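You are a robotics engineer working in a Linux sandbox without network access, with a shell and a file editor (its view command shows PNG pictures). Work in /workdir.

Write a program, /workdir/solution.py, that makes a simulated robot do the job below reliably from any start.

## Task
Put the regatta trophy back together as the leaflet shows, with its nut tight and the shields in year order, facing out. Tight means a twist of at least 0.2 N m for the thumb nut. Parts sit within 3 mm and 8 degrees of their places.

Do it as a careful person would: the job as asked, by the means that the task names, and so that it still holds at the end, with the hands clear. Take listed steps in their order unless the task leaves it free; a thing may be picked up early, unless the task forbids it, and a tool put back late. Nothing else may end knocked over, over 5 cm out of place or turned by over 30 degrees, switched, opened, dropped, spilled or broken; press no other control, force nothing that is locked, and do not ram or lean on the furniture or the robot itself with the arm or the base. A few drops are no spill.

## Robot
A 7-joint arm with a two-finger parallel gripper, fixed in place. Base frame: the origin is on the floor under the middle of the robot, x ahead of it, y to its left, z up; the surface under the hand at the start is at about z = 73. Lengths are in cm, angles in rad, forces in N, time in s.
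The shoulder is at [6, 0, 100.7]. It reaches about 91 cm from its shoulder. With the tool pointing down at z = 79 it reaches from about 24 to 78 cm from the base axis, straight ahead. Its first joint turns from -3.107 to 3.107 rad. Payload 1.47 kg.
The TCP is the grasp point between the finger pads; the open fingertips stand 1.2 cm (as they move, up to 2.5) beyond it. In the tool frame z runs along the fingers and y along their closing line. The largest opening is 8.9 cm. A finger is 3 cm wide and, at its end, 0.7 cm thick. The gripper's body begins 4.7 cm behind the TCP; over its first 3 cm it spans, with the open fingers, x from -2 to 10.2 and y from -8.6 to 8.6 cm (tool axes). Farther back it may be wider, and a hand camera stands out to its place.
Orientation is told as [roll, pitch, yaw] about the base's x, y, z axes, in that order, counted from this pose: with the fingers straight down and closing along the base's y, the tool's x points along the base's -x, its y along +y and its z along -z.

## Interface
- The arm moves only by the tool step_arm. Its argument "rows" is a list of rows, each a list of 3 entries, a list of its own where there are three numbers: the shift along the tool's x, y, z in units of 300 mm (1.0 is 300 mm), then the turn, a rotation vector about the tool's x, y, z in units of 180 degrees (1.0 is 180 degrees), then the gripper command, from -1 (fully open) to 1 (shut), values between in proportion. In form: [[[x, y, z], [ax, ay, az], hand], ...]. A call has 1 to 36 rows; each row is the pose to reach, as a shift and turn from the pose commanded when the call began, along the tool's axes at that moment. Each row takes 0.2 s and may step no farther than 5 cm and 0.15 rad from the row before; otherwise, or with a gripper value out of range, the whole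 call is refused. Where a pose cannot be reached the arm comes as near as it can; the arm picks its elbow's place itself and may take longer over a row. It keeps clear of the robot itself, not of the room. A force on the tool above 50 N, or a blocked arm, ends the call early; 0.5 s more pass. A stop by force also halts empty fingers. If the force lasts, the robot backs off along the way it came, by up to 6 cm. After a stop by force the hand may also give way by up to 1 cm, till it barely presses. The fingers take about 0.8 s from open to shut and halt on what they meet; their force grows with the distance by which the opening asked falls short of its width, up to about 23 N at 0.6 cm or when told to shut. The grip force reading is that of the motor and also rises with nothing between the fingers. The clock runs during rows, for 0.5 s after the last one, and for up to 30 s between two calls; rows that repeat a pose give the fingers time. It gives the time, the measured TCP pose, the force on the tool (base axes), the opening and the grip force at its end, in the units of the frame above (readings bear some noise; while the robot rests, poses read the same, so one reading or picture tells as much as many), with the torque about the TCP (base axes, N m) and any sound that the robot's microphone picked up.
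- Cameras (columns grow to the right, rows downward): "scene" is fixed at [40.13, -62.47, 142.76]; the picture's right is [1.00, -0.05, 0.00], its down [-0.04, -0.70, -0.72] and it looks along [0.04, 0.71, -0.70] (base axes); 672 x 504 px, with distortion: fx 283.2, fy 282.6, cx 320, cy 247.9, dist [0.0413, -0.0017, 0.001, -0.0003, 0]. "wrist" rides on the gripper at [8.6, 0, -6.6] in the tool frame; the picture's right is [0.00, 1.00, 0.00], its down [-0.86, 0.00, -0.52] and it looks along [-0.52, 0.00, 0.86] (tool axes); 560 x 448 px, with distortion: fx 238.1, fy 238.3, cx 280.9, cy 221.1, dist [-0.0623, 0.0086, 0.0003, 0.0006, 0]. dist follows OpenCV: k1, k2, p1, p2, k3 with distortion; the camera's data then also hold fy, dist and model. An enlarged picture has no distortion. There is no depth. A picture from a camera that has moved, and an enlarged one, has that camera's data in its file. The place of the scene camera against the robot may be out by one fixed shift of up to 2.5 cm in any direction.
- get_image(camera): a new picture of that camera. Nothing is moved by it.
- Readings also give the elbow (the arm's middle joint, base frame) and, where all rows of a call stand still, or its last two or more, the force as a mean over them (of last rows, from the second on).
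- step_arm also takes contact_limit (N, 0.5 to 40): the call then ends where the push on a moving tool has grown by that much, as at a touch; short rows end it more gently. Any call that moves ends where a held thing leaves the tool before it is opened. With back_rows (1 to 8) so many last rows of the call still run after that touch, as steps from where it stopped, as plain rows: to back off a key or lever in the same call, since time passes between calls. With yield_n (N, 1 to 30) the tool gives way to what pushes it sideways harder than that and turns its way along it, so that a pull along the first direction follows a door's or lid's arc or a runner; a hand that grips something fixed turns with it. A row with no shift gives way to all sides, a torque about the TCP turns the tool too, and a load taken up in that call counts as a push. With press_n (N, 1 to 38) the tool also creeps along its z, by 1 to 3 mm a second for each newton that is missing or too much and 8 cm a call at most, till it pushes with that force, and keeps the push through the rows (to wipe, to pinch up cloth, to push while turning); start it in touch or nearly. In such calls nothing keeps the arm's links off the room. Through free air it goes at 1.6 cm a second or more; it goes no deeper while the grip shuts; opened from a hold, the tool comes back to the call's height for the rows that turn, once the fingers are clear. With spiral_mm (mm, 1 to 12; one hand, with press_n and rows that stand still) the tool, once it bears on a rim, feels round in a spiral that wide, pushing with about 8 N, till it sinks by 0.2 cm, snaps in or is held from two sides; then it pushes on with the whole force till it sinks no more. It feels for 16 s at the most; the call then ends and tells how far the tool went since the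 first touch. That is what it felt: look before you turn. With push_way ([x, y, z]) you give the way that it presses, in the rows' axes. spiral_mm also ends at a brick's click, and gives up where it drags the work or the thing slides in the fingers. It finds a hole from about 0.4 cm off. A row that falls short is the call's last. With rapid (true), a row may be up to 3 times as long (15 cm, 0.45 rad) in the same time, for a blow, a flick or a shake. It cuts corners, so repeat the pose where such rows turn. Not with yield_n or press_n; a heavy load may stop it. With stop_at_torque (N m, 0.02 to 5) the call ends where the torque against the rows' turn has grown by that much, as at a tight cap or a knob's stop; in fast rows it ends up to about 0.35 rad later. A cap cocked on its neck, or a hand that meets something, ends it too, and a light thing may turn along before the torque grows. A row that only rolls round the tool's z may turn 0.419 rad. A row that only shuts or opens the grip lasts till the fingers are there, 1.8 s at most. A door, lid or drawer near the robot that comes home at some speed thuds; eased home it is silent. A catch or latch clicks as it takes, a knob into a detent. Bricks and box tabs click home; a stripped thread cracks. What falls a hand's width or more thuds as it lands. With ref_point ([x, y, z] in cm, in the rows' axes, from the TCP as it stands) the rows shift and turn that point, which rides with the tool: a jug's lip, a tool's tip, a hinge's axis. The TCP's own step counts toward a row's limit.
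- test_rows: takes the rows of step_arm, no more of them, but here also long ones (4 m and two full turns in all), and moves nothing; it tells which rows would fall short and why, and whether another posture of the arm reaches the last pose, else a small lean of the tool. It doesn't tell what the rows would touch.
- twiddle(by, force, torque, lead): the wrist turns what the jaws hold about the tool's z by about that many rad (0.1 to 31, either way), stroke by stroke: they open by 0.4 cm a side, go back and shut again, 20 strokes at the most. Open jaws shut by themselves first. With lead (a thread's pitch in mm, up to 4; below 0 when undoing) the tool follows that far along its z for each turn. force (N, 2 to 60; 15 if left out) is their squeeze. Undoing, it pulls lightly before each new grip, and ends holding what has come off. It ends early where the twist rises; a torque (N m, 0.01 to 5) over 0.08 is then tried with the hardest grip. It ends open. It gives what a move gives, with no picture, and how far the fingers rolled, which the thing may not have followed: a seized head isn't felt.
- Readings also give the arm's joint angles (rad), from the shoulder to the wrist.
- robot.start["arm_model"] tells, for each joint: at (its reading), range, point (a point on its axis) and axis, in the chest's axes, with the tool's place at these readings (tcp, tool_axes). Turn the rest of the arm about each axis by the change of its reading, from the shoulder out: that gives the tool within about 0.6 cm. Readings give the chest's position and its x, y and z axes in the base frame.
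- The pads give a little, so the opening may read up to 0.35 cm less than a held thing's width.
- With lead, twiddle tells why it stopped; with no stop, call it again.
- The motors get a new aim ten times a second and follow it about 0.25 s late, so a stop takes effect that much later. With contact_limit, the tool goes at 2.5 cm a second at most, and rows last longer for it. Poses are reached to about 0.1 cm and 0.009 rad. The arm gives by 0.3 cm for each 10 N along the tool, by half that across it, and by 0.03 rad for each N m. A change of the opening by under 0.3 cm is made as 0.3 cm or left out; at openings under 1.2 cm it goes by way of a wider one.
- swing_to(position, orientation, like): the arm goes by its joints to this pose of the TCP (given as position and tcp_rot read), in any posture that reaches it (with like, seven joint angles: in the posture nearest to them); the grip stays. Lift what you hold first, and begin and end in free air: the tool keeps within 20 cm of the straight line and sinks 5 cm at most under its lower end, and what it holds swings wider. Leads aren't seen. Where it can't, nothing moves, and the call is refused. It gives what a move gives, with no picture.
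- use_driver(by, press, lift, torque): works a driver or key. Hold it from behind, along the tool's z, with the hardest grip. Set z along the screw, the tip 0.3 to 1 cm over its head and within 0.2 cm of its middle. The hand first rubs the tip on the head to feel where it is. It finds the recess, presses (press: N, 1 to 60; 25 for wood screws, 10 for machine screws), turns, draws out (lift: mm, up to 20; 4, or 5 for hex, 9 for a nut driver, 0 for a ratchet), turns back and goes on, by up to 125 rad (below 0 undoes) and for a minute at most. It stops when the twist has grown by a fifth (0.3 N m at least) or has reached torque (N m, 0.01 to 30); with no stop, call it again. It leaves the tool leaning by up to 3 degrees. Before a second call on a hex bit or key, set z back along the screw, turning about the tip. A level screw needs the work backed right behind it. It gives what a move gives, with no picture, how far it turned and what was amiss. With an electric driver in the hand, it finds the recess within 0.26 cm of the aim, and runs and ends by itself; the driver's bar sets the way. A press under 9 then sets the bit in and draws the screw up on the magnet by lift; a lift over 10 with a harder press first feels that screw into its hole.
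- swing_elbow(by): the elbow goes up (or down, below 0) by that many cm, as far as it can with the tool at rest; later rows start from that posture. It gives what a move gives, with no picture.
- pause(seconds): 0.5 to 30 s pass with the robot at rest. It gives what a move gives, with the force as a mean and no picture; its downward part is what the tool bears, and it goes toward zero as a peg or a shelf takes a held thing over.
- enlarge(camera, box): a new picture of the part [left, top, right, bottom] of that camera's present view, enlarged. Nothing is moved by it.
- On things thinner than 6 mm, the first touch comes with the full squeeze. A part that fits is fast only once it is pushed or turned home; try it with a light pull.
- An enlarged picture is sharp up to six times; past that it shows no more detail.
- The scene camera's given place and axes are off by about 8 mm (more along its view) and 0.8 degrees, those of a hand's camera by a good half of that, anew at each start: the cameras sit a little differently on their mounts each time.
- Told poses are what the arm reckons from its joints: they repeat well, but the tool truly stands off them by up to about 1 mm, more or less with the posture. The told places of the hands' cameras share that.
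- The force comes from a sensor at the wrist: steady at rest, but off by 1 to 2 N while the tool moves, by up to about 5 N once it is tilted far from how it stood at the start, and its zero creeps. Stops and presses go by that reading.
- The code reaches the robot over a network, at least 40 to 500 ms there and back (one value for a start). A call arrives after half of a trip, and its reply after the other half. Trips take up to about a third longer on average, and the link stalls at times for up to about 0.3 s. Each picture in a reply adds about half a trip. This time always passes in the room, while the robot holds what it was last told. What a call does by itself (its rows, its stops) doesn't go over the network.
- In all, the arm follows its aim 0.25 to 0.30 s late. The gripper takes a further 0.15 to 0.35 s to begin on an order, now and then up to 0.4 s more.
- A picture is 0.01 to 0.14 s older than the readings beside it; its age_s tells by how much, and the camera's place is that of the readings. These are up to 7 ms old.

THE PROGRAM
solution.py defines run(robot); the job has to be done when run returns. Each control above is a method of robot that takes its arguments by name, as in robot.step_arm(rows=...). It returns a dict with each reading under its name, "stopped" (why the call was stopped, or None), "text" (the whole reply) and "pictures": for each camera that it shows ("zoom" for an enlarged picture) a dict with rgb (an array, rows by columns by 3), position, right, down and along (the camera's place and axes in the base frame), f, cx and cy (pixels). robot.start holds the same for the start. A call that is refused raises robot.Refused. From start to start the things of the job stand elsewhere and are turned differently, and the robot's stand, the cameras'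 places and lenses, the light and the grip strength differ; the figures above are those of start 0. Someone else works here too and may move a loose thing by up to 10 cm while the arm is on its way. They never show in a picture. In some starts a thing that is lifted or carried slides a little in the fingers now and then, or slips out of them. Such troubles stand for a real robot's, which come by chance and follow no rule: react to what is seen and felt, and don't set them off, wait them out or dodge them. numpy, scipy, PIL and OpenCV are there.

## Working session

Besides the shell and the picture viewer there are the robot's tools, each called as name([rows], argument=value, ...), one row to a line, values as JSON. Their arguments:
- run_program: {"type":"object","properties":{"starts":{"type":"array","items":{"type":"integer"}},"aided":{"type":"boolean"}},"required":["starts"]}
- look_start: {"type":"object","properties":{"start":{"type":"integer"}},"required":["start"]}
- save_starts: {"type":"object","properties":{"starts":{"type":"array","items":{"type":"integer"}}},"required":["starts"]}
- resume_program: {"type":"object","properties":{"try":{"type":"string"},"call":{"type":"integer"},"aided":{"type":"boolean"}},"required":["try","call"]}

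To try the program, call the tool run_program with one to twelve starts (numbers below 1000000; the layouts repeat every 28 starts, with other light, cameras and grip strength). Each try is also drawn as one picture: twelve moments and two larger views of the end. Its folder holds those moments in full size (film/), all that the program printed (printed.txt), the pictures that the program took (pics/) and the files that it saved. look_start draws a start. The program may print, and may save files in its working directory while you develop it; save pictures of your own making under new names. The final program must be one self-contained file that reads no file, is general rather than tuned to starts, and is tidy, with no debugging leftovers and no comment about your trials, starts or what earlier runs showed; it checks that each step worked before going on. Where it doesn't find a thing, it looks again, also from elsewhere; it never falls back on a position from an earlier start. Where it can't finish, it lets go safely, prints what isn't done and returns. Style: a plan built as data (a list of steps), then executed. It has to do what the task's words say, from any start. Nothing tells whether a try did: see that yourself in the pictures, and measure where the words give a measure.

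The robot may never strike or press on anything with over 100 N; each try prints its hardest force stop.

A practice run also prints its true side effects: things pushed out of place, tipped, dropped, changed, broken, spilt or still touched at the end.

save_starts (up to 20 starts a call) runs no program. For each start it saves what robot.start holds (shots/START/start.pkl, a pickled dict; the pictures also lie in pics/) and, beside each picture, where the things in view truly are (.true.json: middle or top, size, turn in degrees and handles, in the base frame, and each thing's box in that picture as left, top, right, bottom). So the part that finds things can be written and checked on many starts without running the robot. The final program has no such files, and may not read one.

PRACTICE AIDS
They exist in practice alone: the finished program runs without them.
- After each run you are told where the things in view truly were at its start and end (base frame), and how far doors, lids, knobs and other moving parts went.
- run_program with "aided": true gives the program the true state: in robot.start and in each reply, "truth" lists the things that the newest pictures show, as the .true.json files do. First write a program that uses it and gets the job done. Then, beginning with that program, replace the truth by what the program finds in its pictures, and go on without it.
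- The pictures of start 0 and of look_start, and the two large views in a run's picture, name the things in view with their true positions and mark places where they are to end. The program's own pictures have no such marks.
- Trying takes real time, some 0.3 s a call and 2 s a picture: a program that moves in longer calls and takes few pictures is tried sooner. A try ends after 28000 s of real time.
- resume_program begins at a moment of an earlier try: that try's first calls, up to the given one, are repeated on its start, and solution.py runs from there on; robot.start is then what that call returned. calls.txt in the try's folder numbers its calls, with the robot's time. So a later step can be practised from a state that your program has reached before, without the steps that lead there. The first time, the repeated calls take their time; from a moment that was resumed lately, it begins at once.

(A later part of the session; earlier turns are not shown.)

```bash
cd /workdir; cat src/g_sight.py
```

```text
# ---------------------------------------------------------------- seeing

# Slacks: how far a pose is likely to be off, along and about its three axes.
STILL = (0.1, 0.1, 0.04, 0.002, 0.002, 0.006)  # a thing on the table that has not stirred
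STANDING = (0.6, 0.6, 0.04, 0.002, 0.002, 0.06)  # one that may have
FALLEN = (0.6, 0.6, 0.2, 0.06, 0.06, 0.1)  # a part that has come down on its edge, or against something
SPOTTED = (1.0, 1.0, 0.04, 0.002, 0.002, 0.1)  # a thing on level ground, after a quick look
LEANING = (1.0, 1.0, 0.15, 0.15, 0.15, 0.15)  # a part that is not at rest on it
SEATED = (0.06, 0.06, 0.03, 0.04, 0.03, 0.03)  # a part in its seat
EDGE_ON = (0.06, 0.06, 0.03, 0.04, 0.002, 0.03)  # the same, where the camera cannot see it tip
LET_GO = (0.1, 0.1, 0.3, 0.06, 0.05, 0.04)  # a part that has just been let go in its seat
ASIDE = (0.1, 0.3, 0.1, 0.002, 0.002, 0.002)  # the fingers, as the camera sees them
WOBBLE = (0.04, 0.04, 0.04, 0.001, 0.001, 0.001)  # a told camera pose
MOUNTING = (0.8, 0.8, 0.8, 0.01, 0.01, 0.01)  # the camera on its bracket
ROUGH = (1.2, 0.9, 0.6, 0.4, 0.3, 0.2)  # how far edges are sought, round by round
COARSE = (0.6, 0.4, 0.25, 0.15, 0.08, 0.05, 0.05)
FINE = (0.15, 0.08, 0.05, 0.05)
SEEN, SURE = 0.52, 0.65  # the least support for a thing that is expected, and for one that is not
SWEEPS = (55, 1), (42, -1), (57, -1), (48, 1)  # the radius of a sweep, and the side that the camera is on
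SIDELONG = (0, -0.4), (0, -0.2), (np.pi, 0.9), (0.5, -0.4), (-0.5, -0.4), (np.pi, 0.7), (0, 0)  # turns and leans
FROM_ABOVE = [(side * turn, lean, 0.45, -0.35) for turn, lean in ((1.57, 0.1), (0.6, 0.3), (2.6, -0.2))
              for side in (1, -1)]
ASLANT = [(turn, -0.35, -0.15) for turn in (1.9, -1.9, 0.0, 3.14, 1.0, -1.0)]
LETTERED = 0.08  # the least ripple of log brightness across a year
ALL_ROUND = upright(30, 10, TABLE), (65, 90)  # the middle and the span of all that the arm reaches


def about(slack, T):
    """A slack that is given along the room's axes, along those of a pose."""
    return np.sqrt(np.square(np.reshape(slack, (2, 3))) @ np.square(T[:3, :3])).ravel()


class Eye:
    """The camera on the hand."""

    def __init__(self, arm):
        self.arm, self.mount = arm, Frame()
        self.lens = View(arm.robot.start["pictures"]["wrist"], self.mount)
        self.on_tool = inverse(arm.hand.pose) @ self.lens.local

    def look(self, points=None, margin=0.0):
        """A new picture; enlarged to these points and a margin round them, if they are given."""
        arm = self.arm
        if points is None:
            picture = arm.robot.get_image(camera="wrist")["pictures"]["wrist"]
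        else:
            around = (points[:, None] + margin * np.vstack([np.eye(3), -np.eye(3)])).reshape(-1, 3)
            pixels = self.lens.project(around, arm.hand.pose @ self.on_tool @ self.mount.local)
            low, high = np.clip([pixels.min(0), pixels.max(0)], 0, self.lens.size)
            half = self.lens.size * max(((high - low) / self.lens.size).max(), 0.2) / 2
            middle = np.clip((low + high) / 2, half, self.lens.size - half)
            corners = [int(value) for value in np.r_[middle - half, middle + half]]
            picture = arm.robot.enlarge(camera="wrist", box=corners)["pictures"]["zoom"]
        view = View(picture, self.mount, things=arm.things)
        arm.align(view.local @ inverse(self.on_tool))
        view.hand = [(fingers(arm.width), arm.hand.pose)]
        return view

    def centre(self):
        """Finds where the middle between the empty fingers lies for the camera."""
        arm = self.arm
        pads = Thing("pads", Kind(Shape(fingers(arm.width).corners[:2], spacing=0.15)), parent=arm.hand)
        view = self.look(pads.corners, 1.0)
        view.hand = view.things = ()
        fit([(view, pads)], {pads: ASIDE}, (0.3, 0.2, 0.15, 0.1) + FINE[1:])
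        if view.support(pads) > 0.7:
            self.on_tool = pose((0, -pads.local[1, 3], 0)) @ self.on_tool
            arm.align(view.local @ inverse(self.on_tool))

    def go(self, T):
        """Takes the hand to a pose in free air, if the arm can get there."""
        arm = self.arm
        stance = arm.posture(T, 0.0, arm.width)
        if not stance or arm.clearance(T, arm.width, arm.cargo(), stance.angles) < 2.5:
            return False
        try:
            arm.travel(stance)
        except Missing:
            raise
        except Trouble:
            return False
        return True

    def visit(self, point, distance, yaw, leans):
        """Takes the camera to where it sees the point from this distance, clear of the fingers."""
        for lean in leans:
            T = tool_pose((0, 0, 0), yaw, lean)
            T[:3, 3] = point - apply(T @ self.on_tool, distance * unit(np.array([0.0, -0.25, 1.0])))
            if self.go(T):
                return True
        return False

    def look_round(self, point, distance, points, margin, aslant=False):
        """Pictures that show these points, with the camera on different sides: from above, or aslant."""
        views, heading = [], self.arm.linkage.bearing(point)
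        for turn, *leans in ASLANT if aslant else FROM_ABOVE:
            if len(views) < 2 + aslant and any(self.visit(point, distance + extra, heading + turn, leans)
                                               for extra in (0, 8)):
                view = self.look(points, margin)
                views += [view] * view.glimpses(points)
        return views

    def sweep(self, radius, side):
        """Pictures of all that lies before the robot, from high up."""
        arm, views = self.arm, []
        arm.rise(max(TABLE + 37 - arm.hand.pose[2, 3], 0))
        bearings = np.radians(np.arange(-50, 101, 25))
        if arm.linkage.bearing(arm.hand.pose[:3, 3]) > bearings.mean():
            bearings = bearings[::-1]
        for bearing in bearings:
            x, y = arm.linkage.shoulder[:2] + radius * np.array([np.cos(bearing), np.sin(bearing)])
            if self.go(tool_pose((x, y, TABLE + 40), bearing + side * 1.57, 0.3)):
                views.append(self.look())
        return views


class Scout:
    """Finds the things and keeps track of them."""

    def __init__(self, arm):
        self.arm, self.eye = arm, Eye(arm)
        self.things = {name: Thing(name, kind) for name, kind in LOOSE.items()}
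        self.shields = [Thing(name, SHIELD, slot, self.things["strip"]) for name, slot in zip(ENAMELS, STRIP_SLOTS)]
        rig = [Thing(name, kind, slot @ kind.sag, self.things["block"]) for name, (kind, slot) in RIG.items()]
        self.things.update({thing.name: thing for thing in self.shields + rig})
        self.calibrated, self.sweeps = False, cycle(SWEEPS[:1] + SWEEPS)

    def group(self, thing):
        """This thing and what stands on it."""
        return [other for other in self.things.values() if thing in other.chain]

    def extent(self, thing):
        """The corners of this thing and of what stands on it."""
        return np.vstack([other.corners for other in self.group(thing)])

    def worktop(self):
        """The middle and the span of the table."""
        return self.things["leaflet"].pose @ upright(-5, -15), (60, 36)

    def enter(self, thing, known=True):
        """Enters a thing, with what stands on it, among those that the arm minds; or strikes it out."""
        group = self.group(thing)
        self.arm.things[:] = [other for other in self.arm.things if other not in group] + (group if known else [])

    def refit(self, views, thing, reaches=COARSE, slack=None):
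        """Fits a thing, and all that stands together with it, to the pictures."""
        root = thing.chain[-1]
        group, tries = self.group(root), []
        start = [other.local for other in group]
        loose = STANDING if root.at_rest else FALLEN
        for freedom, rounds, favour in ((STILL, FINE, 0.03), (loose, reaches, 0.0)):
            for other, local in zip(group, start):
                other.local = local
            slacks = dict.fromkeys(group, SEATED) | {root: about(freedom, root.home)} | (slack or {})
            fit([(view, other) for view in views for other in group], slacks, rounds)
            tries.append((support(views, group) + support(views, [thing]) + 2 * favour,
                          [other.local for other in group]))
        for other, local in zip(group, highest(tries)[1]):
            other.local = local
        root.home = slid(root.home, root.local)
        if thing.parent and support(views, [thing]) < 0.75:
            self.retilt(views, thing, slacks[thing])

    @staticmethod
    def retilt(views, part, slack):
        """Fits a part in its seat anew from several tilts, as it may lean any way there."""
        tries = [(support(views, [part]) + 0.03, part.local)]
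        for tilt in circle(0.035, 0, 6):
            part.local = part.home @ pose(turn=tilt)
            fit([(view, part) for view in views], {part: slack}, FINE)
            tries.append((support(views, [part]), part.local))
        part.local = highest(tries)[1]

    def confirm(self, views, thing, reaches=COARSE, slack=None):
        """Refits a thing that has to be where it is believed to be, as has all that carries it."""
        root = thing.chain[-1]
        before = {other: (other.home, other.local) for other in self.group(root)}
        self.refit(views, thing, reaches, slack)
        own = self.group(thing)
        for blamed, members in ((root, [other for other in before if other not in own]), (thing, own)):
            if members and max(support(views, members), support(views, self.group(blamed))) < SEEN:
                for member, (home, local) in before.items():
                    member.home, member.local = home, local
                raise Missing(blamed)

    def merit(self, views, thing):
        """How well the pictures bear a thing out, by its edges and colour, and how well it could be there."""
        merit = support(views, self.group(thing))
        if thing.kind.round:
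            top = circle(0.95, thing.shape.vertices[:, 2].max() + 0.03, 16)
            hues = [hue for hue in (view.hue(thing, top) for view in views) if hue is not None]
            stray = min((np.linalg.norm(hue - thing.hue) for hue in hues), default=0.0)
            merit -= 0.5 * np.clip(stray - 0.35, 0, 0.6)
        if thing.parent:
            return merit + 0.05 - 0.5 * max(gap_between(thing.home, thing.local)[0] - 0.6, 0)
        points = apply(raised(thing.pose, 0.3), 0.7 * thing.shape.points[::4] + 0.3 * thing.shape.middle)
        gap = min((other.shape.distance(apply(inverse(other.pose), points), 1.0)
                   for other in self.arm.things if thing not in other.chain), default=1.0)
        return merit - 0.4 * (min(gap, points[:, 2].min() - TABLE) < -0.25)

    def places(self, views, thing, ground, span, rests, floor=None):
        """Where a thing may be lying within a level area, by a quick look."""
        found = []
        for rest in rests:
            thing.put(rest)
            spins = not (thing.kind.round and abs(rest[2, 2]) > 0.9)
            count = 3 if floor or len(rests) > 12 else 8
            found += [(T @ rest, None) for T in scan(views, self.group(thing), ground, span, spins, count, floor)]
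        return found

    def rank(self, views, thing, places):
        """Fits a thing at each of these places.  Gives the merits and the fitted places, the best first."""
        mount, group, ranking = self.eye.mount, self.group(thing), []
        mounting = mount.local
        self.enter(thing)
        for local, parent in places:
            thing.put(local, parent)
            near = [view for view in views if view.glimpses(self.extent(thing), thing)]
            slack = {thing: LET_GO if parent else about(SPOTTED if thing.at_rest else LEANING, local)}
            if not self.calibrated:
                mount.local, slack[mount] = mounting, MOUNTING
            fit([(view, other) for view in near for other in group], slack, ROUGH[2 * self.calibrated:])
            fitted = slid(local, thing.local) if thing.at_rest else thing.local
            ranking.append((self.merit(near, thing) - 0.1 * (len(near) < 2), fitted, parent, mount.local))
        ranking.sort(key=lambda entry: -entry[0])
        mount.local = ranking[0][3]
        return [entry[:3] for entry in ranking]

    def roll_over(self, views, part):
        """Fits a flat part anew, turned about its own axes, as it may lean on something at any angle."""
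        for turns in (np.outer(np.arange(-1.6, 1.7, 0.2), UP), 0.15 * np.vstack([np.eye(3), -np.eye(3), 0 * UP])):
            pivot = pose(part.shape.middle * UP)
            places = [(part.local @ pivot @ pose(turn=turn) @ inverse(pivot), None) for turn in turns]
            part.put(*self.rank(views, part, places)[0][1:])

    def turn_over(self, views, part):
        """Fits a ring anew in all ways that it may lie, and then both ways round.

        Its ends look much alike, but the wrong way round it fits only if it is sunk into the ground.
        """
        places = [part.local, *layings(part.kind, part.middle, part.kind.rests)]
        best, tries = self.rank(views, part, [(T, None) for T in places])[0][1], []
        for T in (best @ flip for flip in part.kind.rests[::2]):
            part.put(T)
            self.refit(views, part)
            tries.append((support(views, [part]) - part.at_rest * max(T[2, 3] - part.local[2, 3], 0), part.home))
        part.put(highest(tries)[1])

    def single_out(self, thing, ranking, least=SURE):
        """Looks closely at the likeliest places for a thing.  Tells whether it is at one of them."""
        places, radius = [place for merit, *place in ranking if merit > least - 0.25], thing.shape.radius
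        for _ in range(3):
            if not places:
                break
            thing.put(*places[0])
            point, points = thing.middle, self.extent(thing)
            views = self.eye.look_round(point, 23 + radius, points, 4.0)
            if len(thing.kind.rests) > 1:
                views += self.eye.look_round(point, 23 + radius, points, 4.0, aslant=True)
            gaps = [np.linalg.norm(apply(Frame(*place).pose, thing.shape.middle) - point) for place in places]
            thing.put(*self.rank(views, thing, [place for place, gap in zip(places, gaps) if gap < radius + 2])[0][1:])
            if not thing.parent and thing.kind.round:
                self.turn_over(views, thing)
            elif not thing.parent and thing.kind.perches and self.merit(views, thing) < least:
                self.roll_over(views, thing)
            self.refit(views, thing, slack={thing: LET_GO} if thing.parent else None)
            if self.merit(views, thing) > least:
                if thing.kind is SHIELD and not thing.parent:
                    self.read_shields(views, [thing])
                return True
            places = [place for place, gap in zip(places, gaps) if gap >= radius + 2]
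        return False

    def find(self, views, thing, ground, span):
        """Puts a thing at its likeliest place on the table.  Tells whether it is there."""
        places = self.places(views, thing, ground, span, [np.eye(4)])
        if thing.kind is PLINTH:  # it looks much the same from behind
            places += [(T @ HALF_TURN, None) for T, _ in places[:3]]
        ranking = self.rank(views, thing, places)
        best, T, _ = ranking[0]
        rival = max((merit for merit, other, _ in ranking if max(gap_between(T, other)) > 1), default=0.0)
        thing.put(T)
        if self.calibrated:
            found = best > max(0.7, rival + 0.2) or self.single_out(thing, ranking, SURE - 0.05)
        else:
            found = best > max(SEEN, rival + 0.08)
        self.enter(thing, found)
        return found

    def searches(self, point, kind):
        """Ever wider searches round a point: the pictures, the ground that they cover, and the poses to look for."""
        area = upright(*point[:2], TABLE)
        views = self.eye.look_round(area[:3, 3], 40, apply(area, circle(19, 0)), 1.0)
        yield views, area, (22, 22), kind.rests
        if kind.grips:
            views += self.eye.look_round(area[:3, 3], 40, apply(area, circle(14, 0)), 1.0, aslant=True)
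            yield views, area, (20, 20), kind.rests + kind.perches
            yield views, area, (16, 16), leanings(kind)
        for sweep in SWEEPS[:3]:
            yield self.eye.sweep(*sweep), *self.worktop(), kind.rests + kind.perches

    def seek(self, thing, hints=()):
        """Looks for a thing that is not where it was; hints are seats that it may have dropped into."""
        was, point = (thing.local, thing.parent), thing.middle
        tall, hints = not thing.kind.grips, [*hints, was] if thing.parent else list(hints)
        self.enter(thing, tall)
        for count, (views, ground, span, rests) in enumerate(self.searches(point, thing.kind)):
            places = self.places(views, thing, ground, span, rests)
            for floor in map(self.things.get, ("plinth", "strip", "block", "hull") * (not tall and len(rests) < 12)):
                *half, top = np.abs(floor.shape.corners[0]).max(0)
                if floor is not thing and floor.standing:
                    places += self.places(views, thing, raised(floor.pose, top), half, rests, floor)
            if self.single_out(thing, self.rank(views, thing, places + hints), SURE + 0.02 * (1 - count)):
                return
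            thing.put(*was)
            self.enter(thing, tall)
        raise Defeat(f"the {thing.name} is nowhere to be seen")

    def calibrate(self):
        """Finds how the camera sits on its bracket, from pictures of the plinth from all sides."""
        plinth, mount, views = self.things["plinth"], self.eye.mount, []
        heading = self.arm.linkage.bearing(plinth.middle)
        for turn, lean in ((0.9, 0), (1.6, 0.5), (2.4, -0.1), (3.14, 0.6), (3.9, -0.1), (4.7, 0.5), (5.4, 0)):
            if self.eye.visit(apply(plinth.pose, (0, 0, 4)), 27, heading + turn, (lean, 0.2)):
                view, tries = self.eye.look(plinth.corners, 1.5), []
                for x, y, _ in [(0, 0, 0), *circle(1.3, 0, 8)]:
                    view.local = pose((x, y, 0)) @ view.home
                    fit([(view, plinth)], {view: (1, 1, 1, 0.02, 0.02, 0.02)}, ROUGH + (0.1,))
                    tries.append((view.support(plinth), view.local))
                best, view.local = highest(tries)
                if best > SEEN:
                    views.append(view)
                slack = {mount: MOUNTING, plinth: (3, 3, 0.03, 0.001, 0.001, 0.1)} | dict.fromkeys(views, WOBBLE)
                fit([(view, plinth) for view in views], slack, (0.1, 0.1, 0.05))
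        if len(views) < 4 or max(gap_between(view.home, view.local)[0] for view in views) > 0.25:
            raise Trouble("the pictures of the plinth do not agree")
        plinth.put(slid(plinth.home, plinth.local))
        self.calibrated = True

    @staticmethod
    def read_shields(views, shields):
        """Turns each shield so that its year is on its -y side, and tells them apart by their enamels.

        Gives the number of years that show.
        """
        faces = [[face for face in (view.face(shield) for view in views) if face] for shield in shields]
        if not all(faces):
            return 0
        places, misfits, years = [], [], 0
        for shield, (ripple, side, hue) in zip(shields, map(highest, faces)):
            front = ripple > LETTERED
            places.append((shield.home @ (HALF_TURN if front == (side > 0) else np.eye(4)), shield.parent))
            misfits.append([np.square(hue - other.hue).sum() if front else 0.01 * (other is not shield)
                            for other in shields])
            years += front
        for i, j in zip(*linear_sum_assignment(misfits)):
            shields[j].put(*places[i])
        return years

    def read_row(self, base):
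        """Reads the shields that stand in a row on a base.  Tells whether enough of their years have shown."""
        views, row = [], np.vstack([shield.corners for shield in self.shields])
        for first, side in product((0, 2, 4), (1.57, -1.57)):
            if any(self.eye.visit(row.mean(0), distance, yaw_of(base.pose) + side + turn, [lean])
                   for (turn, lean), distance in product(SIDELONG[first:], (26, 33))):
                views.append(self.eye.look(row, 2.5))
                self.confirm(views[-1:], base)
                for shield in self.shields:
                    if views[-1].face(shield) and views[-1].support(shield) < SEEN - 0.05:
                        raise Missing(shield)
                if self.read_shields(views, self.shields) >= len(self.shields) - 1:
                    return True
        return False

    def survey(self):
        """Looks for the things that are not yet known, in one sweep.  Tells whether all are known now."""
        arm, things = self.arm, self.things
        if not self.calibrated:
            del arm.things[:], arm.bounds[1:]
        views = self.eye.sweep(*next(self.sweeps))
        if not self.calibrated:
            for name in ("plinth", "leaflet", "block"):
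                if not self.find(views, things[name], *ALL_ROUND):
                    raise Trouble(f"the {name} is not in sight")
            arm.bounds[1:] = [Thing("furniture", kind, parent=things["leaflet"]) for kind in (FURNITURE, CLUTTER)]
            self.calibrate()
            for name in ("leaflet", "block"):
                self.refit(views, things[name], ROUGH)
        return all([things[name] in arm.things or self.find(views, things[name], *self.worktop()) for name in LOOSE])
```

```bash
cd /workdir; cat src/f_motion.py
```

```text
# ---------------------------------------------------------------- moving

Stance = namedtuple("Stance", "tool rise angles cost")  # the angles are those with the tool raised by `rise`


def opening(width):
    """How wide the jaws open for a part of this width."""
    return min(width + (1.4 if width < THIN else 1.0), 8.9)


def awkwardness(T):
    """How far a tool pose is from pointing straight down.  With the camera below, less of that will do."""
    below = T[2, 0] < -0.1
    if T[2, 2] > (-0.45 if below else 0.15) or abs(T[2, 1]) > 0.37:
        return np.inf
    return float(np.arccos(min(-T[2, 2], 1.0)) + 0.1 * below)


class Arm:
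    """Moves the hand among the things whose places are known."""

    def __init__(self, robot):
        self.robot, self.linkage = robot, Linkage(robot.start)
        self.hand, self.bias, self.jaws = Frame(), np.eye(4), -1.0
        self.things = []
        self.bounds = [Thing("pillar", PILLAR, pose(self.linkage.shoulder))]
        self.refused, self.leeway = [], 0.0
        self.load, self.load_width = None, 0.0
        self.note(robot.start)

    def note(self, reading):
        T = pose(reading["position"])
        T[:3, :3] = Rotation.from_euler("xyz", reading["tcp_rot"]).as_matrix()
        self.told = T @ DOWNWARD
        self.hand.put(self.told @ self.bias)
        self.reading, self.angles = reading, np.array(reading["joint angles"])
        self.width = round(max(reading["width"], 0.0), 1)

    def align(self, T):
        """Takes the hand to be at this pose, where the arm reckons a slightly different one."""
        self.bias = inverse(self.told) @ T
        self.hand.put(T)

    def call(self, control, **arguments):
        """Works one of the robot's controls.  Gives the reason if it was stopped."""
        try:
            self.note(getattr(self.robot, control)(**arguments))
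        except self.robot.Refused as refusal:
            raise Refusal(f"refused: {refusal}") from None
        stopped = self.reading["stopped"]
        if self.load and ("left the tool" in (stopped or "") or self.reading["width"] < self.load_width / 2):
            part, self.load = self.load, None
            part.put(part.pose)
            raise Missing(part, "has slipped out of the fingers")
        return stopped

    def move(self, T, step=3.0, **options):
        """Goes straight to a pose.  Gives the reason if it is stopped on the way."""
        while True:
            D = inverse(self.hand.pose) @ T
            shift, turn = D[:3, 3], turn_of(D)
            count = int(max(np.linalg.norm(shift) / step, np.linalg.norm(turn) / 0.1)) + 1
            parts = [min(k / count, 1.0) for k in range(1, count + 2)][:36]
            rows = [[list(part * shift / 30), list(part * turn / np.pi), self.jaws] for part in parts]
            stopped = self.call("step_arm", rows=rows, **options)
            if stopped or parts[-1] == 1.0 or gap_between(self.hand.pose, T)[0] > np.linalg.norm(shift) - 0.5:
                return stopped

    def reach(self, T, step=3.0, **options):
        """Goes straight to a pose, through what should be free air."""
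        stopped = self.move(T, step, **options)
        if not stopped and gap_between(self.hand.pose, T)[0] > 0.3:
            stopped = self.move(T, step, **options)
        if stopped or gap_between(self.hand.pose, T)[0] > 0.6:
            raise Trouble(f"the hand did not get there: {stopped}")

    def rise(self, height, step=3.0):
        self.move(raised(self.hand.pose, height), step)

    def set_jaws(self, width):
        self.jaws = float(np.clip(1 - (width - 0.07) / 4.44, -1, 1))
        self.call("step_arm", rows=[[[0, 0, 0], [0, 0, 0], self.jaws]] * 3)

    def cargo(self):
        """The held thing and its pose in the tool's frame; or None."""
        return self.load and (self.load, inverse(self.hand.pose) @ self.load.pose)

    def clearance(self, T, width, cargo=None, angles=None, skip=None, most=3.0):
        """The least gap between the room's things and the arm with its tool at T.

        Round a part that is skipped, the hand may feel its way into the clutter's room by the leeway.
        """
        leeway = self.leeway if skip else 0.0
        bodies = [(GRIPPER, T, 0.5), (fingers(round(width, 1)), T, 0.0)]
        if cargo:
            skip = cargo[0]
            bodies.append((skip.shape, T @ cargo[1], 0.0))
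        standing = [(thing.shape, thing.pose, leeway * (thing.kind is CLUTTER))
                    for thing in self.bounds + self.things if thing is not skip and thing is not self.load]
        for shape, A, spare in bodies:
            most = min(most, underside(shape, A) - TABLE - spare + 0.3)
            for other, B, give in standing:
                most = distance_between(shape, A, other, B, most + spare - give) - spare + give
        if angles is not None:
            elbow, wrist = self.linkage.forward(angles)[1][[3, 5]]
            links = np.vstack([np.linspace(elbow, wrist, 10), np.linspace(wrist, apply(T, -24.7 * UP), 3)])
            most = min(most, links[:, 2].min() - TABLE - 7.0)
            for other, B, _ in standing[1:]:
                most = other.distance(apply(inverse(B), links), most + 7.0) - 7.0
        return most

    def posture(self, T, rise, width, skip=None):
        """The best stance in which the arm gets to T and to `rise` above it; or None."""
        options = []
        for swivel in (0.0, 0.4, -0.4, 0.8, -0.8, 1.15, -1.15):
            low = self.linkage.solve(T, swivel)
            high = None if low is None else self.linkage.solve(raised(T, rise), swivel, low)
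            ease = min(self.linkage.ease(low), self.linkage.ease(high))
            if ease > 0.1 and abs(high[6] - low[6]) < 1 and high[5] * low[5] > 0 \
                    and all(np.abs(high - other).max() > 0.15 for other in self.refused) \
                    and self.clearance(T, width, None, low, skip, 1.0) > 0.1:
                cost = 3 * max(0.3 - ease, 0) + 0.5 * abs(swivel) + 0.02 * abs(high[6]) + 0.3 * (high[5] < 0)
                options.append(Stance(T, rise, high, cost))
            if options and ease > 0.3:
                break
        return min(options, key=lambda option: option.cost, default=None)

    def stance(self, T, width, cargo, least=0.2):
        """How the hand can come straight down on T, and go up again, with and without a part; or None."""
        part, hold = cargo
        if awkwardness(T) == np.inf:
            return None
        gap = self.clearance(T, width, skip=part, most=1.0)
        if gap < least or all(self.linkage.solve(T, swivel) is None for swivel in (0.0, 0.8)):
            return None
        over = apply(T @ hold, part.shape.vertices)[:, 2].max() - underside(fingers(round(width, 1)), T)
        hovers = []
        for rise in np.arange(1.5, 25, 1.5):
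            gap = min(gap, self.clearance(raised(T, rise), width, skip=part, most=1.0))
            if gap < least:
                break
            room = self.clearance(raised(T, rise), width, cargo, most=2.0) if rise > max(over + 1.5, 4.0) else 0
            if room > 0.6:
                hovers.append((rise, awkwardness(T) + 2 * max(0.45 - gap, 0) + 0.5 * (room < 1.3)))
            if room > 1.3:
                break
        for rise, cost in reversed(hovers):
            found = self.posture(T, rise, width, part)
            if found:
                return found._replace(cost=found.cost + cost)
        return None

    def cheapest(self, options, width, cargo, least):
        """Of options (cost, tool pose, label), the cheapest with a stance: its cost, stance and label."""
        best = np.inf, None, None
        for cost, T, label in sorted(options, key=lambda option: option[0] + awkwardness(option[1])):
            if cost + awkwardness(T) >= best[0] - 0.03:
                break
            stance = self.stance(T, width, cargo, least)
            if stance and cost + stance.cost < best[0]:
                best = cost + stance.cost, stance, label
        return best

    def retreat(self):
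        """Goes straight up till the hand and its load are clear of all that is known."""
        if self.jaws == 1 and not self.load:
            self.set_jaws(opening(self.load_width))
        for height in np.arange(0, 22, 2.0):
            if self.clearance(raised(self.hand.pose, height), self.width, self.cargo()) > 1.5:
                break
        self.rise(height + 1.0, 1.0)

    def aloft(self, angles, height, nearer):
        """A posture with hand and load that high, over the given one or about that much nearer the robot; or None."""
        T = self.linkage.forward(angles)[0]
        bodies = [(GRIPPER, T), (fingers(self.width), T)]
        if self.load:
            bodies.append((self.load.shape, T @ self.cargo()[1]))
        lowest = min(underside(*body) for body in bodies)
        if lowest >= TABLE + height:
            return angles
        inward = np.r_[unit(self.linkage.shoulder[:2] - T[:2, 3]), 0]
        for pull in (0, 4, -4, 8, -8, 12, 18):
            above = pose((nearer + pull) * inward) @ raised(T, TABLE + height - lowest)
            found = self.linkage.solve(above, angles[2], angles)
            if found is not None:
                found[6] = np.clip(angles[6] + wrap(found[6] - angles[6]), -2.9, 2.9)
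            if self.linkage.ease(found) > 0.1:
                return found
        return None

    def route(self, goal):
        """Postures that lead to the goal with room to spare on the way; a load is kept low."""
        def room(angles):
            return self.clearance(self.linkage.forward(angles)[0], self.width, self.cargo(), angles)

        def legs(postures, length):
            for a, b in zip(postures, postures[1:]):
                count = int(np.ceil((np.abs(b - a) * (1, 1, 1, 1, 0.5, 0.5, 0.25)).max() / length))
                yield from np.linspace(a, b, count + 1)[1:]

        needed = 0.8 * min(room(self.angles), room(goal)) - 0.1
        nearby = gap_between(self.hand.pose, self.linkage.forward(goal)[0])[0] < 8
        heights = (0,) * nearby + (7, 11) * bool(self.load) + (17, 22, 27, 32, 37)
        for nearer, height in product((0, 3, 7), heights):
            postures = [self.angles, self.aloft(self.angles, height, nearer), self.aloft(goal, height, nearer), goal]
            if all(angles is not None for angles in postures) \
                    and all(room(angles) >= needed for angles in legs(postures, 0.03)):
                return list(legs(postures, 0.7))
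        raise Trouble("no free way for the arm")

    def swing(self, angles, T):
        """Goes to a posture, with the tool at T; in short, wary moves where the robot will not swing."""
        turn = Rotation.from_matrix((T @ DOWNWARD)[:3, :3]).as_euler("xyz")
        try:
            stopped = self.call("swing_to", position=list(T[:3, 3]), orientation=list(turn), like=list(angles))
        except Refusal:
            for between in np.linspace(self.angles, angles, 6)[1:-1]:
                self.reach(self.linkage.forward(between)[0], contact_limit=12)
            stopped = self.move(T, contact_limit=12)
        if stopped:
            raise Trouble(stopped)

    def travel(self, stance):
        """Goes through free air to the raised pose of a stance."""
        goal = raised(stance.tool, stance.rise)
        try:
            for angles in self.route(stance.angles)[:-1]:
                self.swing(angles, self.linkage.forward(angles)[0])
            self.swing(stance.angles, goal)
            self.reach(goal)
        except Missing:
            raise
        except Trouble:
            self.refused.append(stance.angles)
            raise
```

```bash
cd /workdir; sed -n 1,290p src/h_job.py
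```

```text
# ---------------------------------------------------------------- the job

# A step puts a part in its seat on a base, or looks.  The stroke is the way from first touch to the seat.
Step = namedtuple("Step", "action part base seat stroke", defaults=(None,) * 4)

PLAN = [
    Step("survey"),
    Step("read", base="strip"),
    Step("slot", "blue shield", "plinth", upright(0.0, -4.5, 3.4), 1.2),  # 2017
    Step("slot", "white shield", "plinth", upright(-4.2, -4.5, 3.4), 1.2),  # 2016
    Step("slot", "red shield", "plinth", upright(-8.4, -4.5, 3.4), 1.2),  # 2015
    Step("slot", "yellow shield", "plinth", upright(4.2, -4.5, 3.4), 1.2),  # 2018
    Step("slot", "green shield", "plinth", upright(8.4, -4.5, 3.4), 1.2),  # 2019
    Step("proofread", base="plinth"),
    Step("thread", "round tier", "plinth", upright(0, 0.7, 3.4), 11.1),
    Step("thread", "bell foot", "plinth", upright(0, 0.7, 5.2), 9.3),
    Step("thread", "column", "plinth", upright(0, 0.7, 6.8), 7.7),
    Step("thread", "sea disc", "plinth", upright(0, 0.7, 9.4), 5.1),
    Step("thread", "hull", "plinth", upright(0, 0.7, 10.6), 3.9),
    Step("screw", "thumb nut", "plinth", upright(0, 0.7, 13.2), 1.3),
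    Step("slot", "rudder", "hull", upright(7.6, 0, 2.6), 4.0),
    Step("slot", "mainsail", "hull", upright(-2.9, 0, 2.6), 2.2),
    Step("slot", "jib", "hull", upright(-6.0, 0, 2.6), 2.2),
    Step("review", base="plinth"),
]
MOUNTS = {step.part: step for step in PLAN if step.part}

# Where a part can be put: a seat on a base, or with no base a pose on the table.  The part is let
# go `short` above it, with the hand leaning by no more than `lean`.
Spot = namedtuple("Spot", "base seat stroke short lean", defaults=(0.0, 0.0, 1.2))

GAPS = (0.2, -0.05)  # the gap that the hand keeps from other things, and the one that it may make do with
TWIST, PITCH = 0.3, 1.0  # the nut's torque in N m, and its thread's lead in mm
ATTEMPTS = 12


def level(T):
    """A tool pose, rolled about the TCP till the fingers close along a level line."""
    line = T[:3, 1]
    out = pose(turn=np.cross(line, unit(line * (1, 1, 0)))) @ T
    out[:3, 3] = T[:3, 3]
    return out


def spins(part):
    """The turns about its own z that leave a part the same."""
    return [upright(yaw=k * np.pi / 8) for k in range(16 if part.kind.round else 1)]


def mishaps(spot):
    """The places in which a part may end if it is lost at a spot: in it, half way in, or leaning in its mouth."""
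    leaning = [pose((0, 0, -0.4), (lean, 0, 0)) @ upright(z=spot.stroke) for lean in (-0.3, 0.3)]
    ways = [np.eye(4), upright(z=spot.stroke / 2), *leaning] if spot.base else [np.eye(4)]
    return [(spot.seat @ way, spot.base) for way in ways]


class Job:
    """Carries out the steps of the plan."""

    def __init__(self, robot):
        self.arm = Arm(robot)
        self.scout = Scout(self.arm)
        self.eye, self.things = self.scout.eye, self.scout.things
        self.grip, self.hold = None, Frame()  # the hold is how far the part is from where the grip would have it
        self.lost, self.hints = [], {}
        self.origin = np.eye(4)  # where the part in hand was taken from
        self.misses, self.unsure = 0, False  # of the held part: tries to seat it, and whether it may have slid
        self.tight = False

    # ------------------------------------------------------------ choosing

    def free_ground(self, part):
        """The two places on the table that are best for putting a part down."""
        grid = apply(self.things["leaflet"].pose,
                     [(x, y, 0) for x in range(-36, 31, 3) for y in range(-40, -15, 3)])
        taken = np.vstack([apply(thing.pose, thing.shape.points[::5])
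                           for thing in self.arm.things if thing is not part])
        room = np.linalg.norm(grid[:, None, :2] - taken[:, :2], axis=2).min(1) - part.shape.radius
        merit = np.minimum(room, 8) - 0.2 * np.abs([self.arm.linkage.radius(point) - 50 for point in grid])
        first = grid[merit.argmax()]
        return first, grid[np.argmax(merit - 50 * (np.linalg.norm(grid - first, axis=1) < 10))]

    def occupant(self, step):
        """The step of another part that stands in this step's slot; or None."""
        return next((MOUNTS[shield.name] for shield in self.scout.shields
                     if shield.name != step.part and shield.parent is self.things[step.base]
                     and gap_between(shield.local, step.seat)[0] < 2), None)

    def spots(self, step):
        """Lists of spots for a part: first its seat, then others from which it can be taken anew."""
        part, base = self.things[step.part], self.things[step.base]

        def in_slot(holder, seat):
            return [Spot(holder, seat, step.stroke, short, 2.0) for short in np.arange(0, step.stroke - 0.55, 0.3)]

        def on_table(rests):
            return [Spot(None, T) for point in self.free_ground(part) for T in layings(part.kind, point, rests)]

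        def free(spot):
            T, before = Frame(spot.seat, spot.base).pose, part.pose if spot.base else self.origin
            return all(max(gap_between(T @ spin, before)) > 1 for spin in spins(part)) and all(
                distance_between(other.shape, other.pose, part.shape, T, 1.0) > 0.15
                for other in self.arm.things if other not in (part, spot.base))

        if step.action == "slot":
            holder, slots = (self.things["strip"], STRIP_SLOTS) if part.kind is SHIELD \
                else (self.things["block"], [RIG[part.name][1]])
            seats = [] if self.occupant(step) else in_slot(base, step.seat)
            yield seats
            stands = [spot for slot in slots for turn in (np.eye(4), HALF_TURN)
                      for spot in filter(free, in_slot(holder, slot @ turn))]
            yield stands
            yield list(filter(free, in_slot(base, step.seat @ HALF_TURN)))
            grounds = list(filter(free, on_table(part.kind.rests)))
        else:
            seats = [Spot(base, step.seat, step.stroke, short, 0.06 if step.action == "screw" else 1.2)
                     for short in (0.0, 0.25)]
            yield seats
            stands = list(filter(free, on_table(part.kind.rests[:1])))
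            yield stands
            grounds = list(filter(free, on_table(part.kind.rests[1:2])))
        yield from (self.handy(part, grounds, goals) for goals in (seats, stands))
        yield grounds

    def best_spot(self, part, spots, tool, width, least):
        """The cheapest way to put a part down with the tool at this pose in its frame."""
        options = [(3 * spot.short, raised(Frame(spot.seat @ spin, spot.base).pose, spot.short) @ tool,
                    spot._replace(seat=spot.seat @ spin)) for spot in spots for spin in spins(part)]
        options = [option for option in options if awkwardness(option[1]) < option[2].lean]
        return self.arm.cheapest(options, opening(width), (part, inverse(tool)), least)

    def best_pick(self, part, T, grip, least):
        """The cheapest way to take a part with this grip, if it is at T."""
        tools = [(abs((T @ spin @ grip.tool)[2, 1]), spin @ grip.tool) for spin in spins(part)]
        options = [(grip.cost + slope, level(T @ tool), tool) for slope, tool in tools if slope < 0.37]
        return self.arm.cheapest(options, opening(grip.width), (part, inverse(grip.tool)), least)

    def handy(self, part, grounds, goals):
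        """The spots on the table from which one grip takes a part on to one of the goals."""
        grips = [grip for grip in part.kind.grips if self.best_spot(part, goals, grip.tool, grip.width, GAPS[0])[1]]
        return [spot for spot in grounds if any(self.best_pick(part, spot.seat, grip, GAPS[0])[1] for grip in grips)]

    def choose_grip(self, step):
        """The grip that best serves both to take a part and to put it down, and the stance for taking it."""
        part = self.things[step.part]
        picks = {}
        for spots in self.spots(step):
            for least in GAPS:
                if least not in picks:
                    picks[least] = [(*self.best_pick(part, part.pose, grip, least), grip) for grip in part.kind.grips]
                lowest, choice = np.inf, None
                for cost, stance, tool, grip in sorted(picks[least], key=lambda pick: pick[0]):
                    if cost < lowest:
                        cost += self.best_spot(part, spots, grip.tool, grip.width, least)[0]
                    if cost < lowest:
                        lowest, choice = cost, (grip._replace(tool=tool), stance)
                if choice:
                    return choice
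        return None, None

    def choose_spot(self, step, skip):
        """The best spot for the held part, but for the first `skip` lists of them, and the stance there."""
        part, hold = self.arm.cargo()
        for spots in islice(self.spots(step), skip, None):
            for least in GAPS:
                _, stance, spot = self.best_spot(part, spots, inverse(hold), self.arm.width, least)
                if stance:
                    return spot, stance
        raise Trouble(f"the {part.name} can be put nowhere")

    # ------------------------------------------------------------ taking

    def surround(self, part, grip, stance):
        """Brings the open fingers round a part, with a look at it before and after."""
        arm, scout, eye = self.arm, self.scout, self.eye
        arm.set_jaws(opening(grip.width))
        arm.travel(stance)
        if grip.width < THIN:
            eye.centre()
        slack = {part: EDGE_ON} if part.parent and grip.width < THIN else None
        scout.confirm([eye.look(), eye.look(part.corners, 2.5)], part, slack=slack)
        tool = level(part.pose @ grip.tool)
        arm.reach(raised(tool, stance.rise))
        low = underside(fingers(grip.width), tool) < underside(part.shape, part.pose) + 0.3  # so feel for the ground
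        stopped = arm.move(raised(tool, -0.7 * low), 0.2 if low else 0.5, contact_limit=4 if low else 6)
        if arm.hand.pose[2, 3] > tool[2, 3] + 0.5:
            scout.confirm([eye.look()], part)
            arm.refused.append(stance.angles)
            raise Trouble(f"the fingers did not get round the {part.name}: {stopped}")
        if stopped:
            arm.rise(0.1 + fingertips(grip.width) - fingertips(arm.width))
        elif low:
            arm.move(tool)
        view = eye.look(part.corners, 2.5)
        if view.glimpses(part.corners, part):
            scout.confirm([view], part, COARSE[1:], slack)
        if np.linalg.norm((arm.hand.pose - part.pose @ grip.tool)[:2, 3]) > 0.5:
            raise Trouble(f"the {part.name} has shifted")

    def drag(self, part):
        """Draws a part toward free ground under the shut fingertips, which also lays it flat.

        Tells whether it could try.
        """
        arm, goal, back = self.arm, self.free_ground(part)[0], apply(part.pose, part.shape.points.mean(0))

        def room(way):
            return min(distance_between(other.shape, other.pose, part.shape, raised(pose(way), 0.3) @ part.pose, 6.0)
                       for other in arm.things if other is not part)

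        ways = [way for way in circle(5.0, 0, 16) if min(room(way / 4), room(way)) >= min(room(0 * way), 0.5) - 0.05]
        ways.sort(key=lambda way: np.linalg.norm(back + way - goal) - 2 * room(way) - 4 * abs(way @ part.pose[:3, 1]))
        for lean, way, ahead, yaw in product(LEANS, ways[:4], (0, 0.1), np.arange(8) * np.pi / 4):
            T = pinch(*back + ahead * way, 0.0, yaw, lean)
            while distance_between(fingers(0.0), T, part.shape, part.pose, 1.0) < 0:
                T = raised(T, 0.2)
            path = [pose(shift) @ T for shift in (6 * UP, 3 * UP, 0 * UP, way / 2, way, way + 6 * UP)]
            if all(arm.clearance(point, 0.0, skip=part, most=1.0) > GAPS[0] for point in path):
                stance = arm.posture(T, 6.0, 0.0, part)
                if stance and arm.linkage.ease(arm.linkage.solve(path[4], stance.angles[2], stance.angles)) > 0.1:
                    arm.set_jaws(0.0)
                    arm.travel(stance)
                    arm.move(raised(T, -1.0), 0.15, contact_limit=3)
                    arm.rise(-0.12)
                    arm.move(pose(way) @ arm.hand.pose, 0.2, contact_limit=12)
                    arm.rise(6.0, 0.5)
                    return True
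        return False

    def grasp(self, part, grip):
        """Shuts the fingers on a part, and takes it as the arm's load."""
        arm = self.arm
        arm.load_width = grip.width
        arm.set_jaws(0.0)
        if not max(grip.width / 2, grip.width - 0.9) < arm.reading["width"] < opening(grip.width) - 0.2:
            raise Missing(part, "is not between the fingers")
        D = inverse(arm.hand.pose) @ part.pose @ grip.tool
        self.hold.put(pose((D[0, 3], 0, D[2, 3]), (0, turn_of(D)[1], 0)), arm.hand)
        part.put(inverse(grip.tool), self.hold)
        arm.load, arm.load_width, self.grip = part, arm.reading["width"], grip

    def fetch(self, step):
        """Takes a part and lifts it clear."""
        arm, part = self.arm, self.things[step.part]
        self.hints[part] = mishaps(Spot(part.parent, part.home, step.stroke)) if part.parent else []
        self.origin = part.pose
        grip, stance = self.choose_grip(step)
        if not grip:
            if part.parent is None and self.drag(part):
                raise Missing(part, "had to be drawn into the open")
            arm.leeway += 2.5
            raise Missing(part, "offers no grip")
        self.surround(part, grip, stance)
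        self.grasp(part, grip)
        self.misses, self.unsure = 0, False
        arm.reach(raised(arm.hand.pose, stance.rise), 1.0)
        self.refit_load(self.slides())

    # ------------------------------------------------------------ holding

    def overlap(self):
        """How far the held part reaches up between the fingers."""
        return self.arm.load.corners[:, 2].max() - underside(fingers(self.arm.width), self.arm.hand.pose)

    def slipped(self, depth, turn=0.0):
        """The hold, if the part had slid down and turned between the fingers."""
        return pose(-depth * self.arm.hand.pose[2, :3] * (1, 0, 1), (0, turn, 0)) @ self.hold.local

    def slides(self):
        """The holds that the part may have slid and turned into."""
        holds = [self.slipped(depth, turn) for depth in np.arange(0, self.overlap(), 0.2)
                 for turn in (0.0, -0.06, 0.06, -0.13, 0.13) if depth < 1.2 or not turn]
        if self.grip.slack is BY_EDGES:
            across = self.arm.cargo()[1][:3, 1]
            holds += [pose((0, shift, 0), turn * across) @ self.hold.local
                      for turn in np.arange(-0.3, 0.35, 0.1) for shift in (-0.4, 0, 0.4)]
        return holds

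    def tilts(self):
        """The holds that the part may have turned into, if its foot is as low as it is believed to be."""
        part, hand = self.arm.load, self.arm.hand.pose
        foot = underside(part.shape, part.pose)
        return [self.slipped(underside(part.shape, hand @ self.slipped(0.0, turn) @ part.local) - foot, turn)
                for turn in np.arange(-0.25, 0.25, 0.1 / (hand[2, 3] - foot))]

    def shifts(self):
        """The holds that the part may be in, if it is upright and as low as it is believed to be."""
        return [self.hold.local @ self.arm.load.local @ upright(x) @ inverse(self.arm.load.local)
                for x in np.arange(-1, 1, 0.1)]
```

```bash
cd /workdir; sed -n 290,544p src/h_job.py
```

```text
    def refit_load(self, others, doubt=0.27, play=3.0):
        """Finds by sight how the part sits in the fingers: as it did, or beyond doubt near one of the other holds."""
        arm, part, hold = self.arm, self.arm.load, self.hold
        view, home = self.eye.look(part.corners, 1.5), hold.home

        def attempt(start, turning=play):
            hold.put(start, arm.hand)
            slack = np.multiply(self.grip.slack, (1, 1, 1, 1, turning, 1))
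            fit([(view, part)], {hold: slack}, (2.5 * slack[0],) + FINE[1:])
            return view.support(part) + view.support(part, across=True), hold.local, hold.local

        share, _, local = attempt(home, 1.0)
        _, hold.home, hold.local = highest([(share + doubt, home, local), *map(attempt, others * (share < 1.65))])
        self.unsure |= hold.home is not home

    # ------------------------------------------------------------ putting

    def tool_over(self, spot, height, shift=(0, 0)):
        """The tool's pose with the held part this high over a spot."""
        goal = Frame(spot.seat @ upright(*shift), spot.base).pose
        return raised(goal, height) @ inverse(self.arm.cargo()[1])

    def offset(self, spot):
        """Where the held part is, from a spot on a base."""
        return (inverse(spot.base.pose @ spot.seat) @ self.arm.load.pose)[:3, 3]

    def sound(self, spot, rise):
        """Finds by touch, beside the slot, how low the held part hangs, and then by sight where its foot is.

        A shield, which alone is stubby enough to stand by itself, is gripped anew while it stands there.
        """
        arm, part, grip = self.arm, self.arm.load, self.grip
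        beside = max((0, 0.75), (0, -0.75), key=lambda shift: arm.clearance(
            self.tool_over(spot, spot.stroke, shift), arm.width, skip=part))
        arm.reach(self.tool_over(spot, rise), 1.0)
        arm.reach(self.tool_over(spot, rise, beside))
        arm.move(self.tool_over(spot, spot.stroke - 3, beside), 0.2, contact_limit=3)
        self.hold.put(self.slipped(self.offset(spot)[2] - spot.stroke), arm.hand)
        anew = part.kind is SHIELD
        if anew:
            arm.load = None
            part.put(part.pose)
            arm.set_jaws(grip.width + 0.85)
            arm.move(part.pose @ grip.tool, 0.3, contact_limit=4)
            self.grasp(part, grip)
        arm.rise(1.2)
        self.refit_load(self.shifts() if anew else self.tilts(), doubt=0.05, play=1.0)

    def line_up(self, spot, stance):
        """Brings the held part over the mouth of a seat, by sight of both."""
        arm, scout, part, base = self.arm, self.scout, self.arm.load, spot.base.chain[-1]
        scout.confirm([self.eye.look(base.corners, 1.0)], base)
        arm.reach(self.tool_over(spot, spot.short + stance.rise))
        if arm.move(self.tool_over(spot, spot.stroke + 1.5), 0.5, contact_limit=6):
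            self.unsure = True
            arm.rise(1.5)
        self.refit_load(self.slides())
        scout.confirm([self.eye.look(part.corners, 3.5)], base, (0.25,) + FINE)
        if self.grip.width < THIN and (self.unsure or self.misses):
            self.sound(spot, spot.short + stance.rise)
        if arm.clearance(self.tool_over(spot, spot.short), opening(arm.width), skip=part, most=1.0) < GAPS[1] - 0.15:
            raise Trouble(f"the {part.name} has slid too far for this stance")
        arm.reach(self.tool_over(spot, spot.stroke + 1.2), 0.25, contact_limit=6)

    def insert(self, spot):
        """Lowers the held part into its seat, feeling round for the way where it sticks."""
        arm, shift = self.arm, (0, 0)
        stopped = arm.move(self.tool_over(spot, spot.stroke - 0.5), 0.12, contact_limit=7)
        for _ in range(4):
            if not stopped:
                arm.move(self.tool_over(spot, spot.short, shift), 0.25, contact_limit=7)
            before = self.offset(spot)[2]
            if before < spot.short + 0.4:
                return
            if before > spot.stroke + 0.3 and self.grip.width < THIN:
                break  # it hangs lower than was thought
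            caught = arm.call("step_arm", rows=[[[0, 0, 0], [0, 0, 0], 1.0]] * 3, press_n=6,
                              spiral_mm=min(3 + self.misses, 6), push_way=list(-arm.hand.pose[2, :3]))
            stopped, (*shift, height) = None, self.offset(spot)
            if caught and before - 0.15 < height < min(spot.stroke - 0.3, spot.short + 1.3):
                return  # it is home, and sits lower in the fingers than was thought
            if height < -0.7 or not caught and height > before - 0.7 and height > spot.short + 0.4:
                break
        raise Trouble(f"the {arm.load.name} does not go in")

    def tighten(self, nut):
        """Turns the nut between the fingers down its thread till it is tight."""
        arm = self.arm
        arm.load, arm.jaws, arm.load_width = None, 1.0, nut.kind.grips[0].width
        for _ in range(6):
            stopped = arm.call("twiddle", by=20, torque=TWIST, lead=PITCH)
            if stopped:
                break
        self.tight = "rose to the torque" in (stopped or "")

    def leave(self, part, spot, rise):
        """Lets go of a part, goes up, and looks whether it sits as it should."""
        arm, scout = self.arm, self.scout
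        arm.load, seat = None, spot.seat @ part.kind.sag if spot.base else spot.seat
        part.put(seat, spot.base)
        arm.set_jaws(opening(arm.load_width))
        arm.reach(raised(arm.hand.pose, rise), 1.0)
        slack = {part: LET_GO} if spot.base else None
        with suppress(Missing):
            scout.confirm([self.eye.look(part.corners, 2.5)], part, slack=slack)
            if not spot.base or self.sits(part, spot.seat):
                return
        part.put(seat, spot.base)
        scout.confirm(self.eye.look_round(part.middle, 24, part.corners, 3.0), part, slack=slack)
        if spot.base and not self.sits(part, spot.seat):
            part.put(part.local, spot.base)

    def deliver(self, skip):
        """Puts the held part in its seat or, if it cannot go there as it is held, down for a new grip."""
        arm, part = self.arm, self.arm.load
        step = MOUNTS[part.name]
        spot, stance = self.choose_spot(step, skip)
        self.hints[part] += mishaps(spot)
        arm.travel(stance)
        try:
            if spot.base is None:
                self.refit_load(self.slides())
                arm.move(self.tool_over(spot, -0.3), 0.25, contact_limit=3)
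            elif step.action == "screw":
                self.line_up(spot, stance)
                if not arm.move(self.tool_over(spot, 0.0), 0.1, contact_limit=3):
                    raise Trouble(f"the {part.name} does not catch on its thread")
                part.put(raised(spot.seat, self.offset(spot)[2]), spot.base)
                self.tighten(part)
            else:
                self.line_up(spot, stance)
                self.insert(spot)
        except Trouble as trouble:
            self.misses += not isinstance(trouble, Missing)
            raise
        self.leave(part, spot, stance.rise)

    def retighten(self, step):
        """Takes hold of the nut where it sits on its stud, and turns it on."""
        part = self.things[step.part]
        grip = part.kind.grips[0]
        part.put(raised(step.seat, part.local[2, 3] - step.seat[2, 3]), part.parent)
        _, stance, tool = self.best_pick(part, part.pose, grip, GAPS[1])
        if not stance:
            raise Trouble("the nut is out of reach")
        self.surround(part, grip._replace(tool=tool), stance)
        self.tighten(part)
        self.leave(part, Spot(part.parent, step.seat), stance.rise)

    # ------------------------------------------------------------ checking

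    @staticmethod
    def sits(part, seat):
        shift, turn = gap_between(seat, part.local)
        return shift < 0.28 and (np.arccos(min(part.local[2, 2], 1.0)) if part.kind.round else turn) < 0.13

    def done(self, step):
        part = self.things[step.part]
        return (part.parent is self.things[step.base] and part not in self.lost and self.sits(part, step.seat)
                and (self.tight or step.action != "screw"))

    def proofread(self, base):
        """Reads the shields on the trophy, and puts right those that are out of order or face inward."""
        steps = [MOUNTS[name] for name in ENAMELS]
        if all(map(self.mount, steps)):
            self.scout.read_row(base)
        return all(map(self.done, steps))

    def review(self, base):
        """Looks the whole trophy over, and puts back what has come out of its slot."""
        steps = [step for step in PLAN if step.action == "slot"]
        if not all(map(self.mount, steps)):
            return False
        views = self.eye.look_round(apply(base.pose, (0, 0, 12)), 38, self.scout.extent(base), 1.0)
        self.scout.confirm(views, base)
        for part in (self.things[step.part] for step in steps):
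            close = support(views, [part]) < SEEN and self.eye.look_round(part.middle, 28, part.corners, 3.0)
            if close:
                self.scout.confirm(close, part)
        return True

    # ------------------------------------------------------------ carrying out

    def mount(self, step):
        """Does what a part needs next on its way to its seat.  Tells whether it is there."""
        if self.done(step):
            return True
        if step.action == "screw" and self.things[step.part].parent is self.things[step.base]:
            self.retighten(step)
        else:
            if not self.arm.load:
                self.fetch(self.occupant(step) or step)
            self.deliver(int(self.misses % 4 == 3))
        return self.done(step)

    def attempt(self, step):
        """Has one go at a step.  Tells whether it is done."""
        while self.lost:
            self.scout.seek(self.lost[-1], self.hints.get(self.lost[-1], ()))
            self.lost.pop()
        if step.part:
            return self.mount(step)
        if step.action == "survey":
            return self.scout.survey()
        look = {"read": self.scout.read_row, "proofread": self.proofread, "review": self.review}[step.action]
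        return look(self.things[step.base])

    def carry_out(self, step):
        """Works at a step till it is done; after a mishap, backs off and goes on from how things are."""
        shaken = False
        self.arm.refused, self.arm.leeway = [], 0.0
        for _ in range(ATTEMPTS):
            try:
                if shaken:
                    self.arm.retreat()
                shaken = False
                if self.attempt(step):
                    return
            except Trouble as trouble:
                print(f"{trouble}; trying again")
                shaken = True
                if isinstance(trouble, Missing) and trouble.thing not in self.lost:
                    self.lost.append(trouble.thing)
        raise Defeat(f"too many attempts to {step.action} the {step.part or step.base or 'table'} have failed")

    def let_go(self):
        """Puts down what the hand holds, and takes the hand clear."""
        arm = self.arm
        for task in (arm.retreat, lambda: arm.load and self.deliver(1), self.lower_load, arm.retreat,
                     lambda: arm.rise(8)):
            try:
                task()
            except Trouble as trouble:
                print(trouble)

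    def lower_load(self):
        """Lowers a held part till it touches something, and lets it stand there."""
        arm, part = self.arm, self.arm.load
        if part:
            arm.move(raised(arm.hand.pose, TABLE - part.corners[:, 2].min()), 0.5, contact_limit=4)
            part.put(part.pose)
            arm.load = None


def run(robot):
    job = Job(robot)
    try:
        for step in PLAN:
            job.carry_out(step)
    except Defeat as defeat:
        print(f"Stopping: {defeat}.")
        job.let_go()
    undone = [name for name, step in MOUNTS.items() if not job.done(step)]
    print(f"Not done: {', '.join(undone)}." if undone else "The trophy is together.")
```

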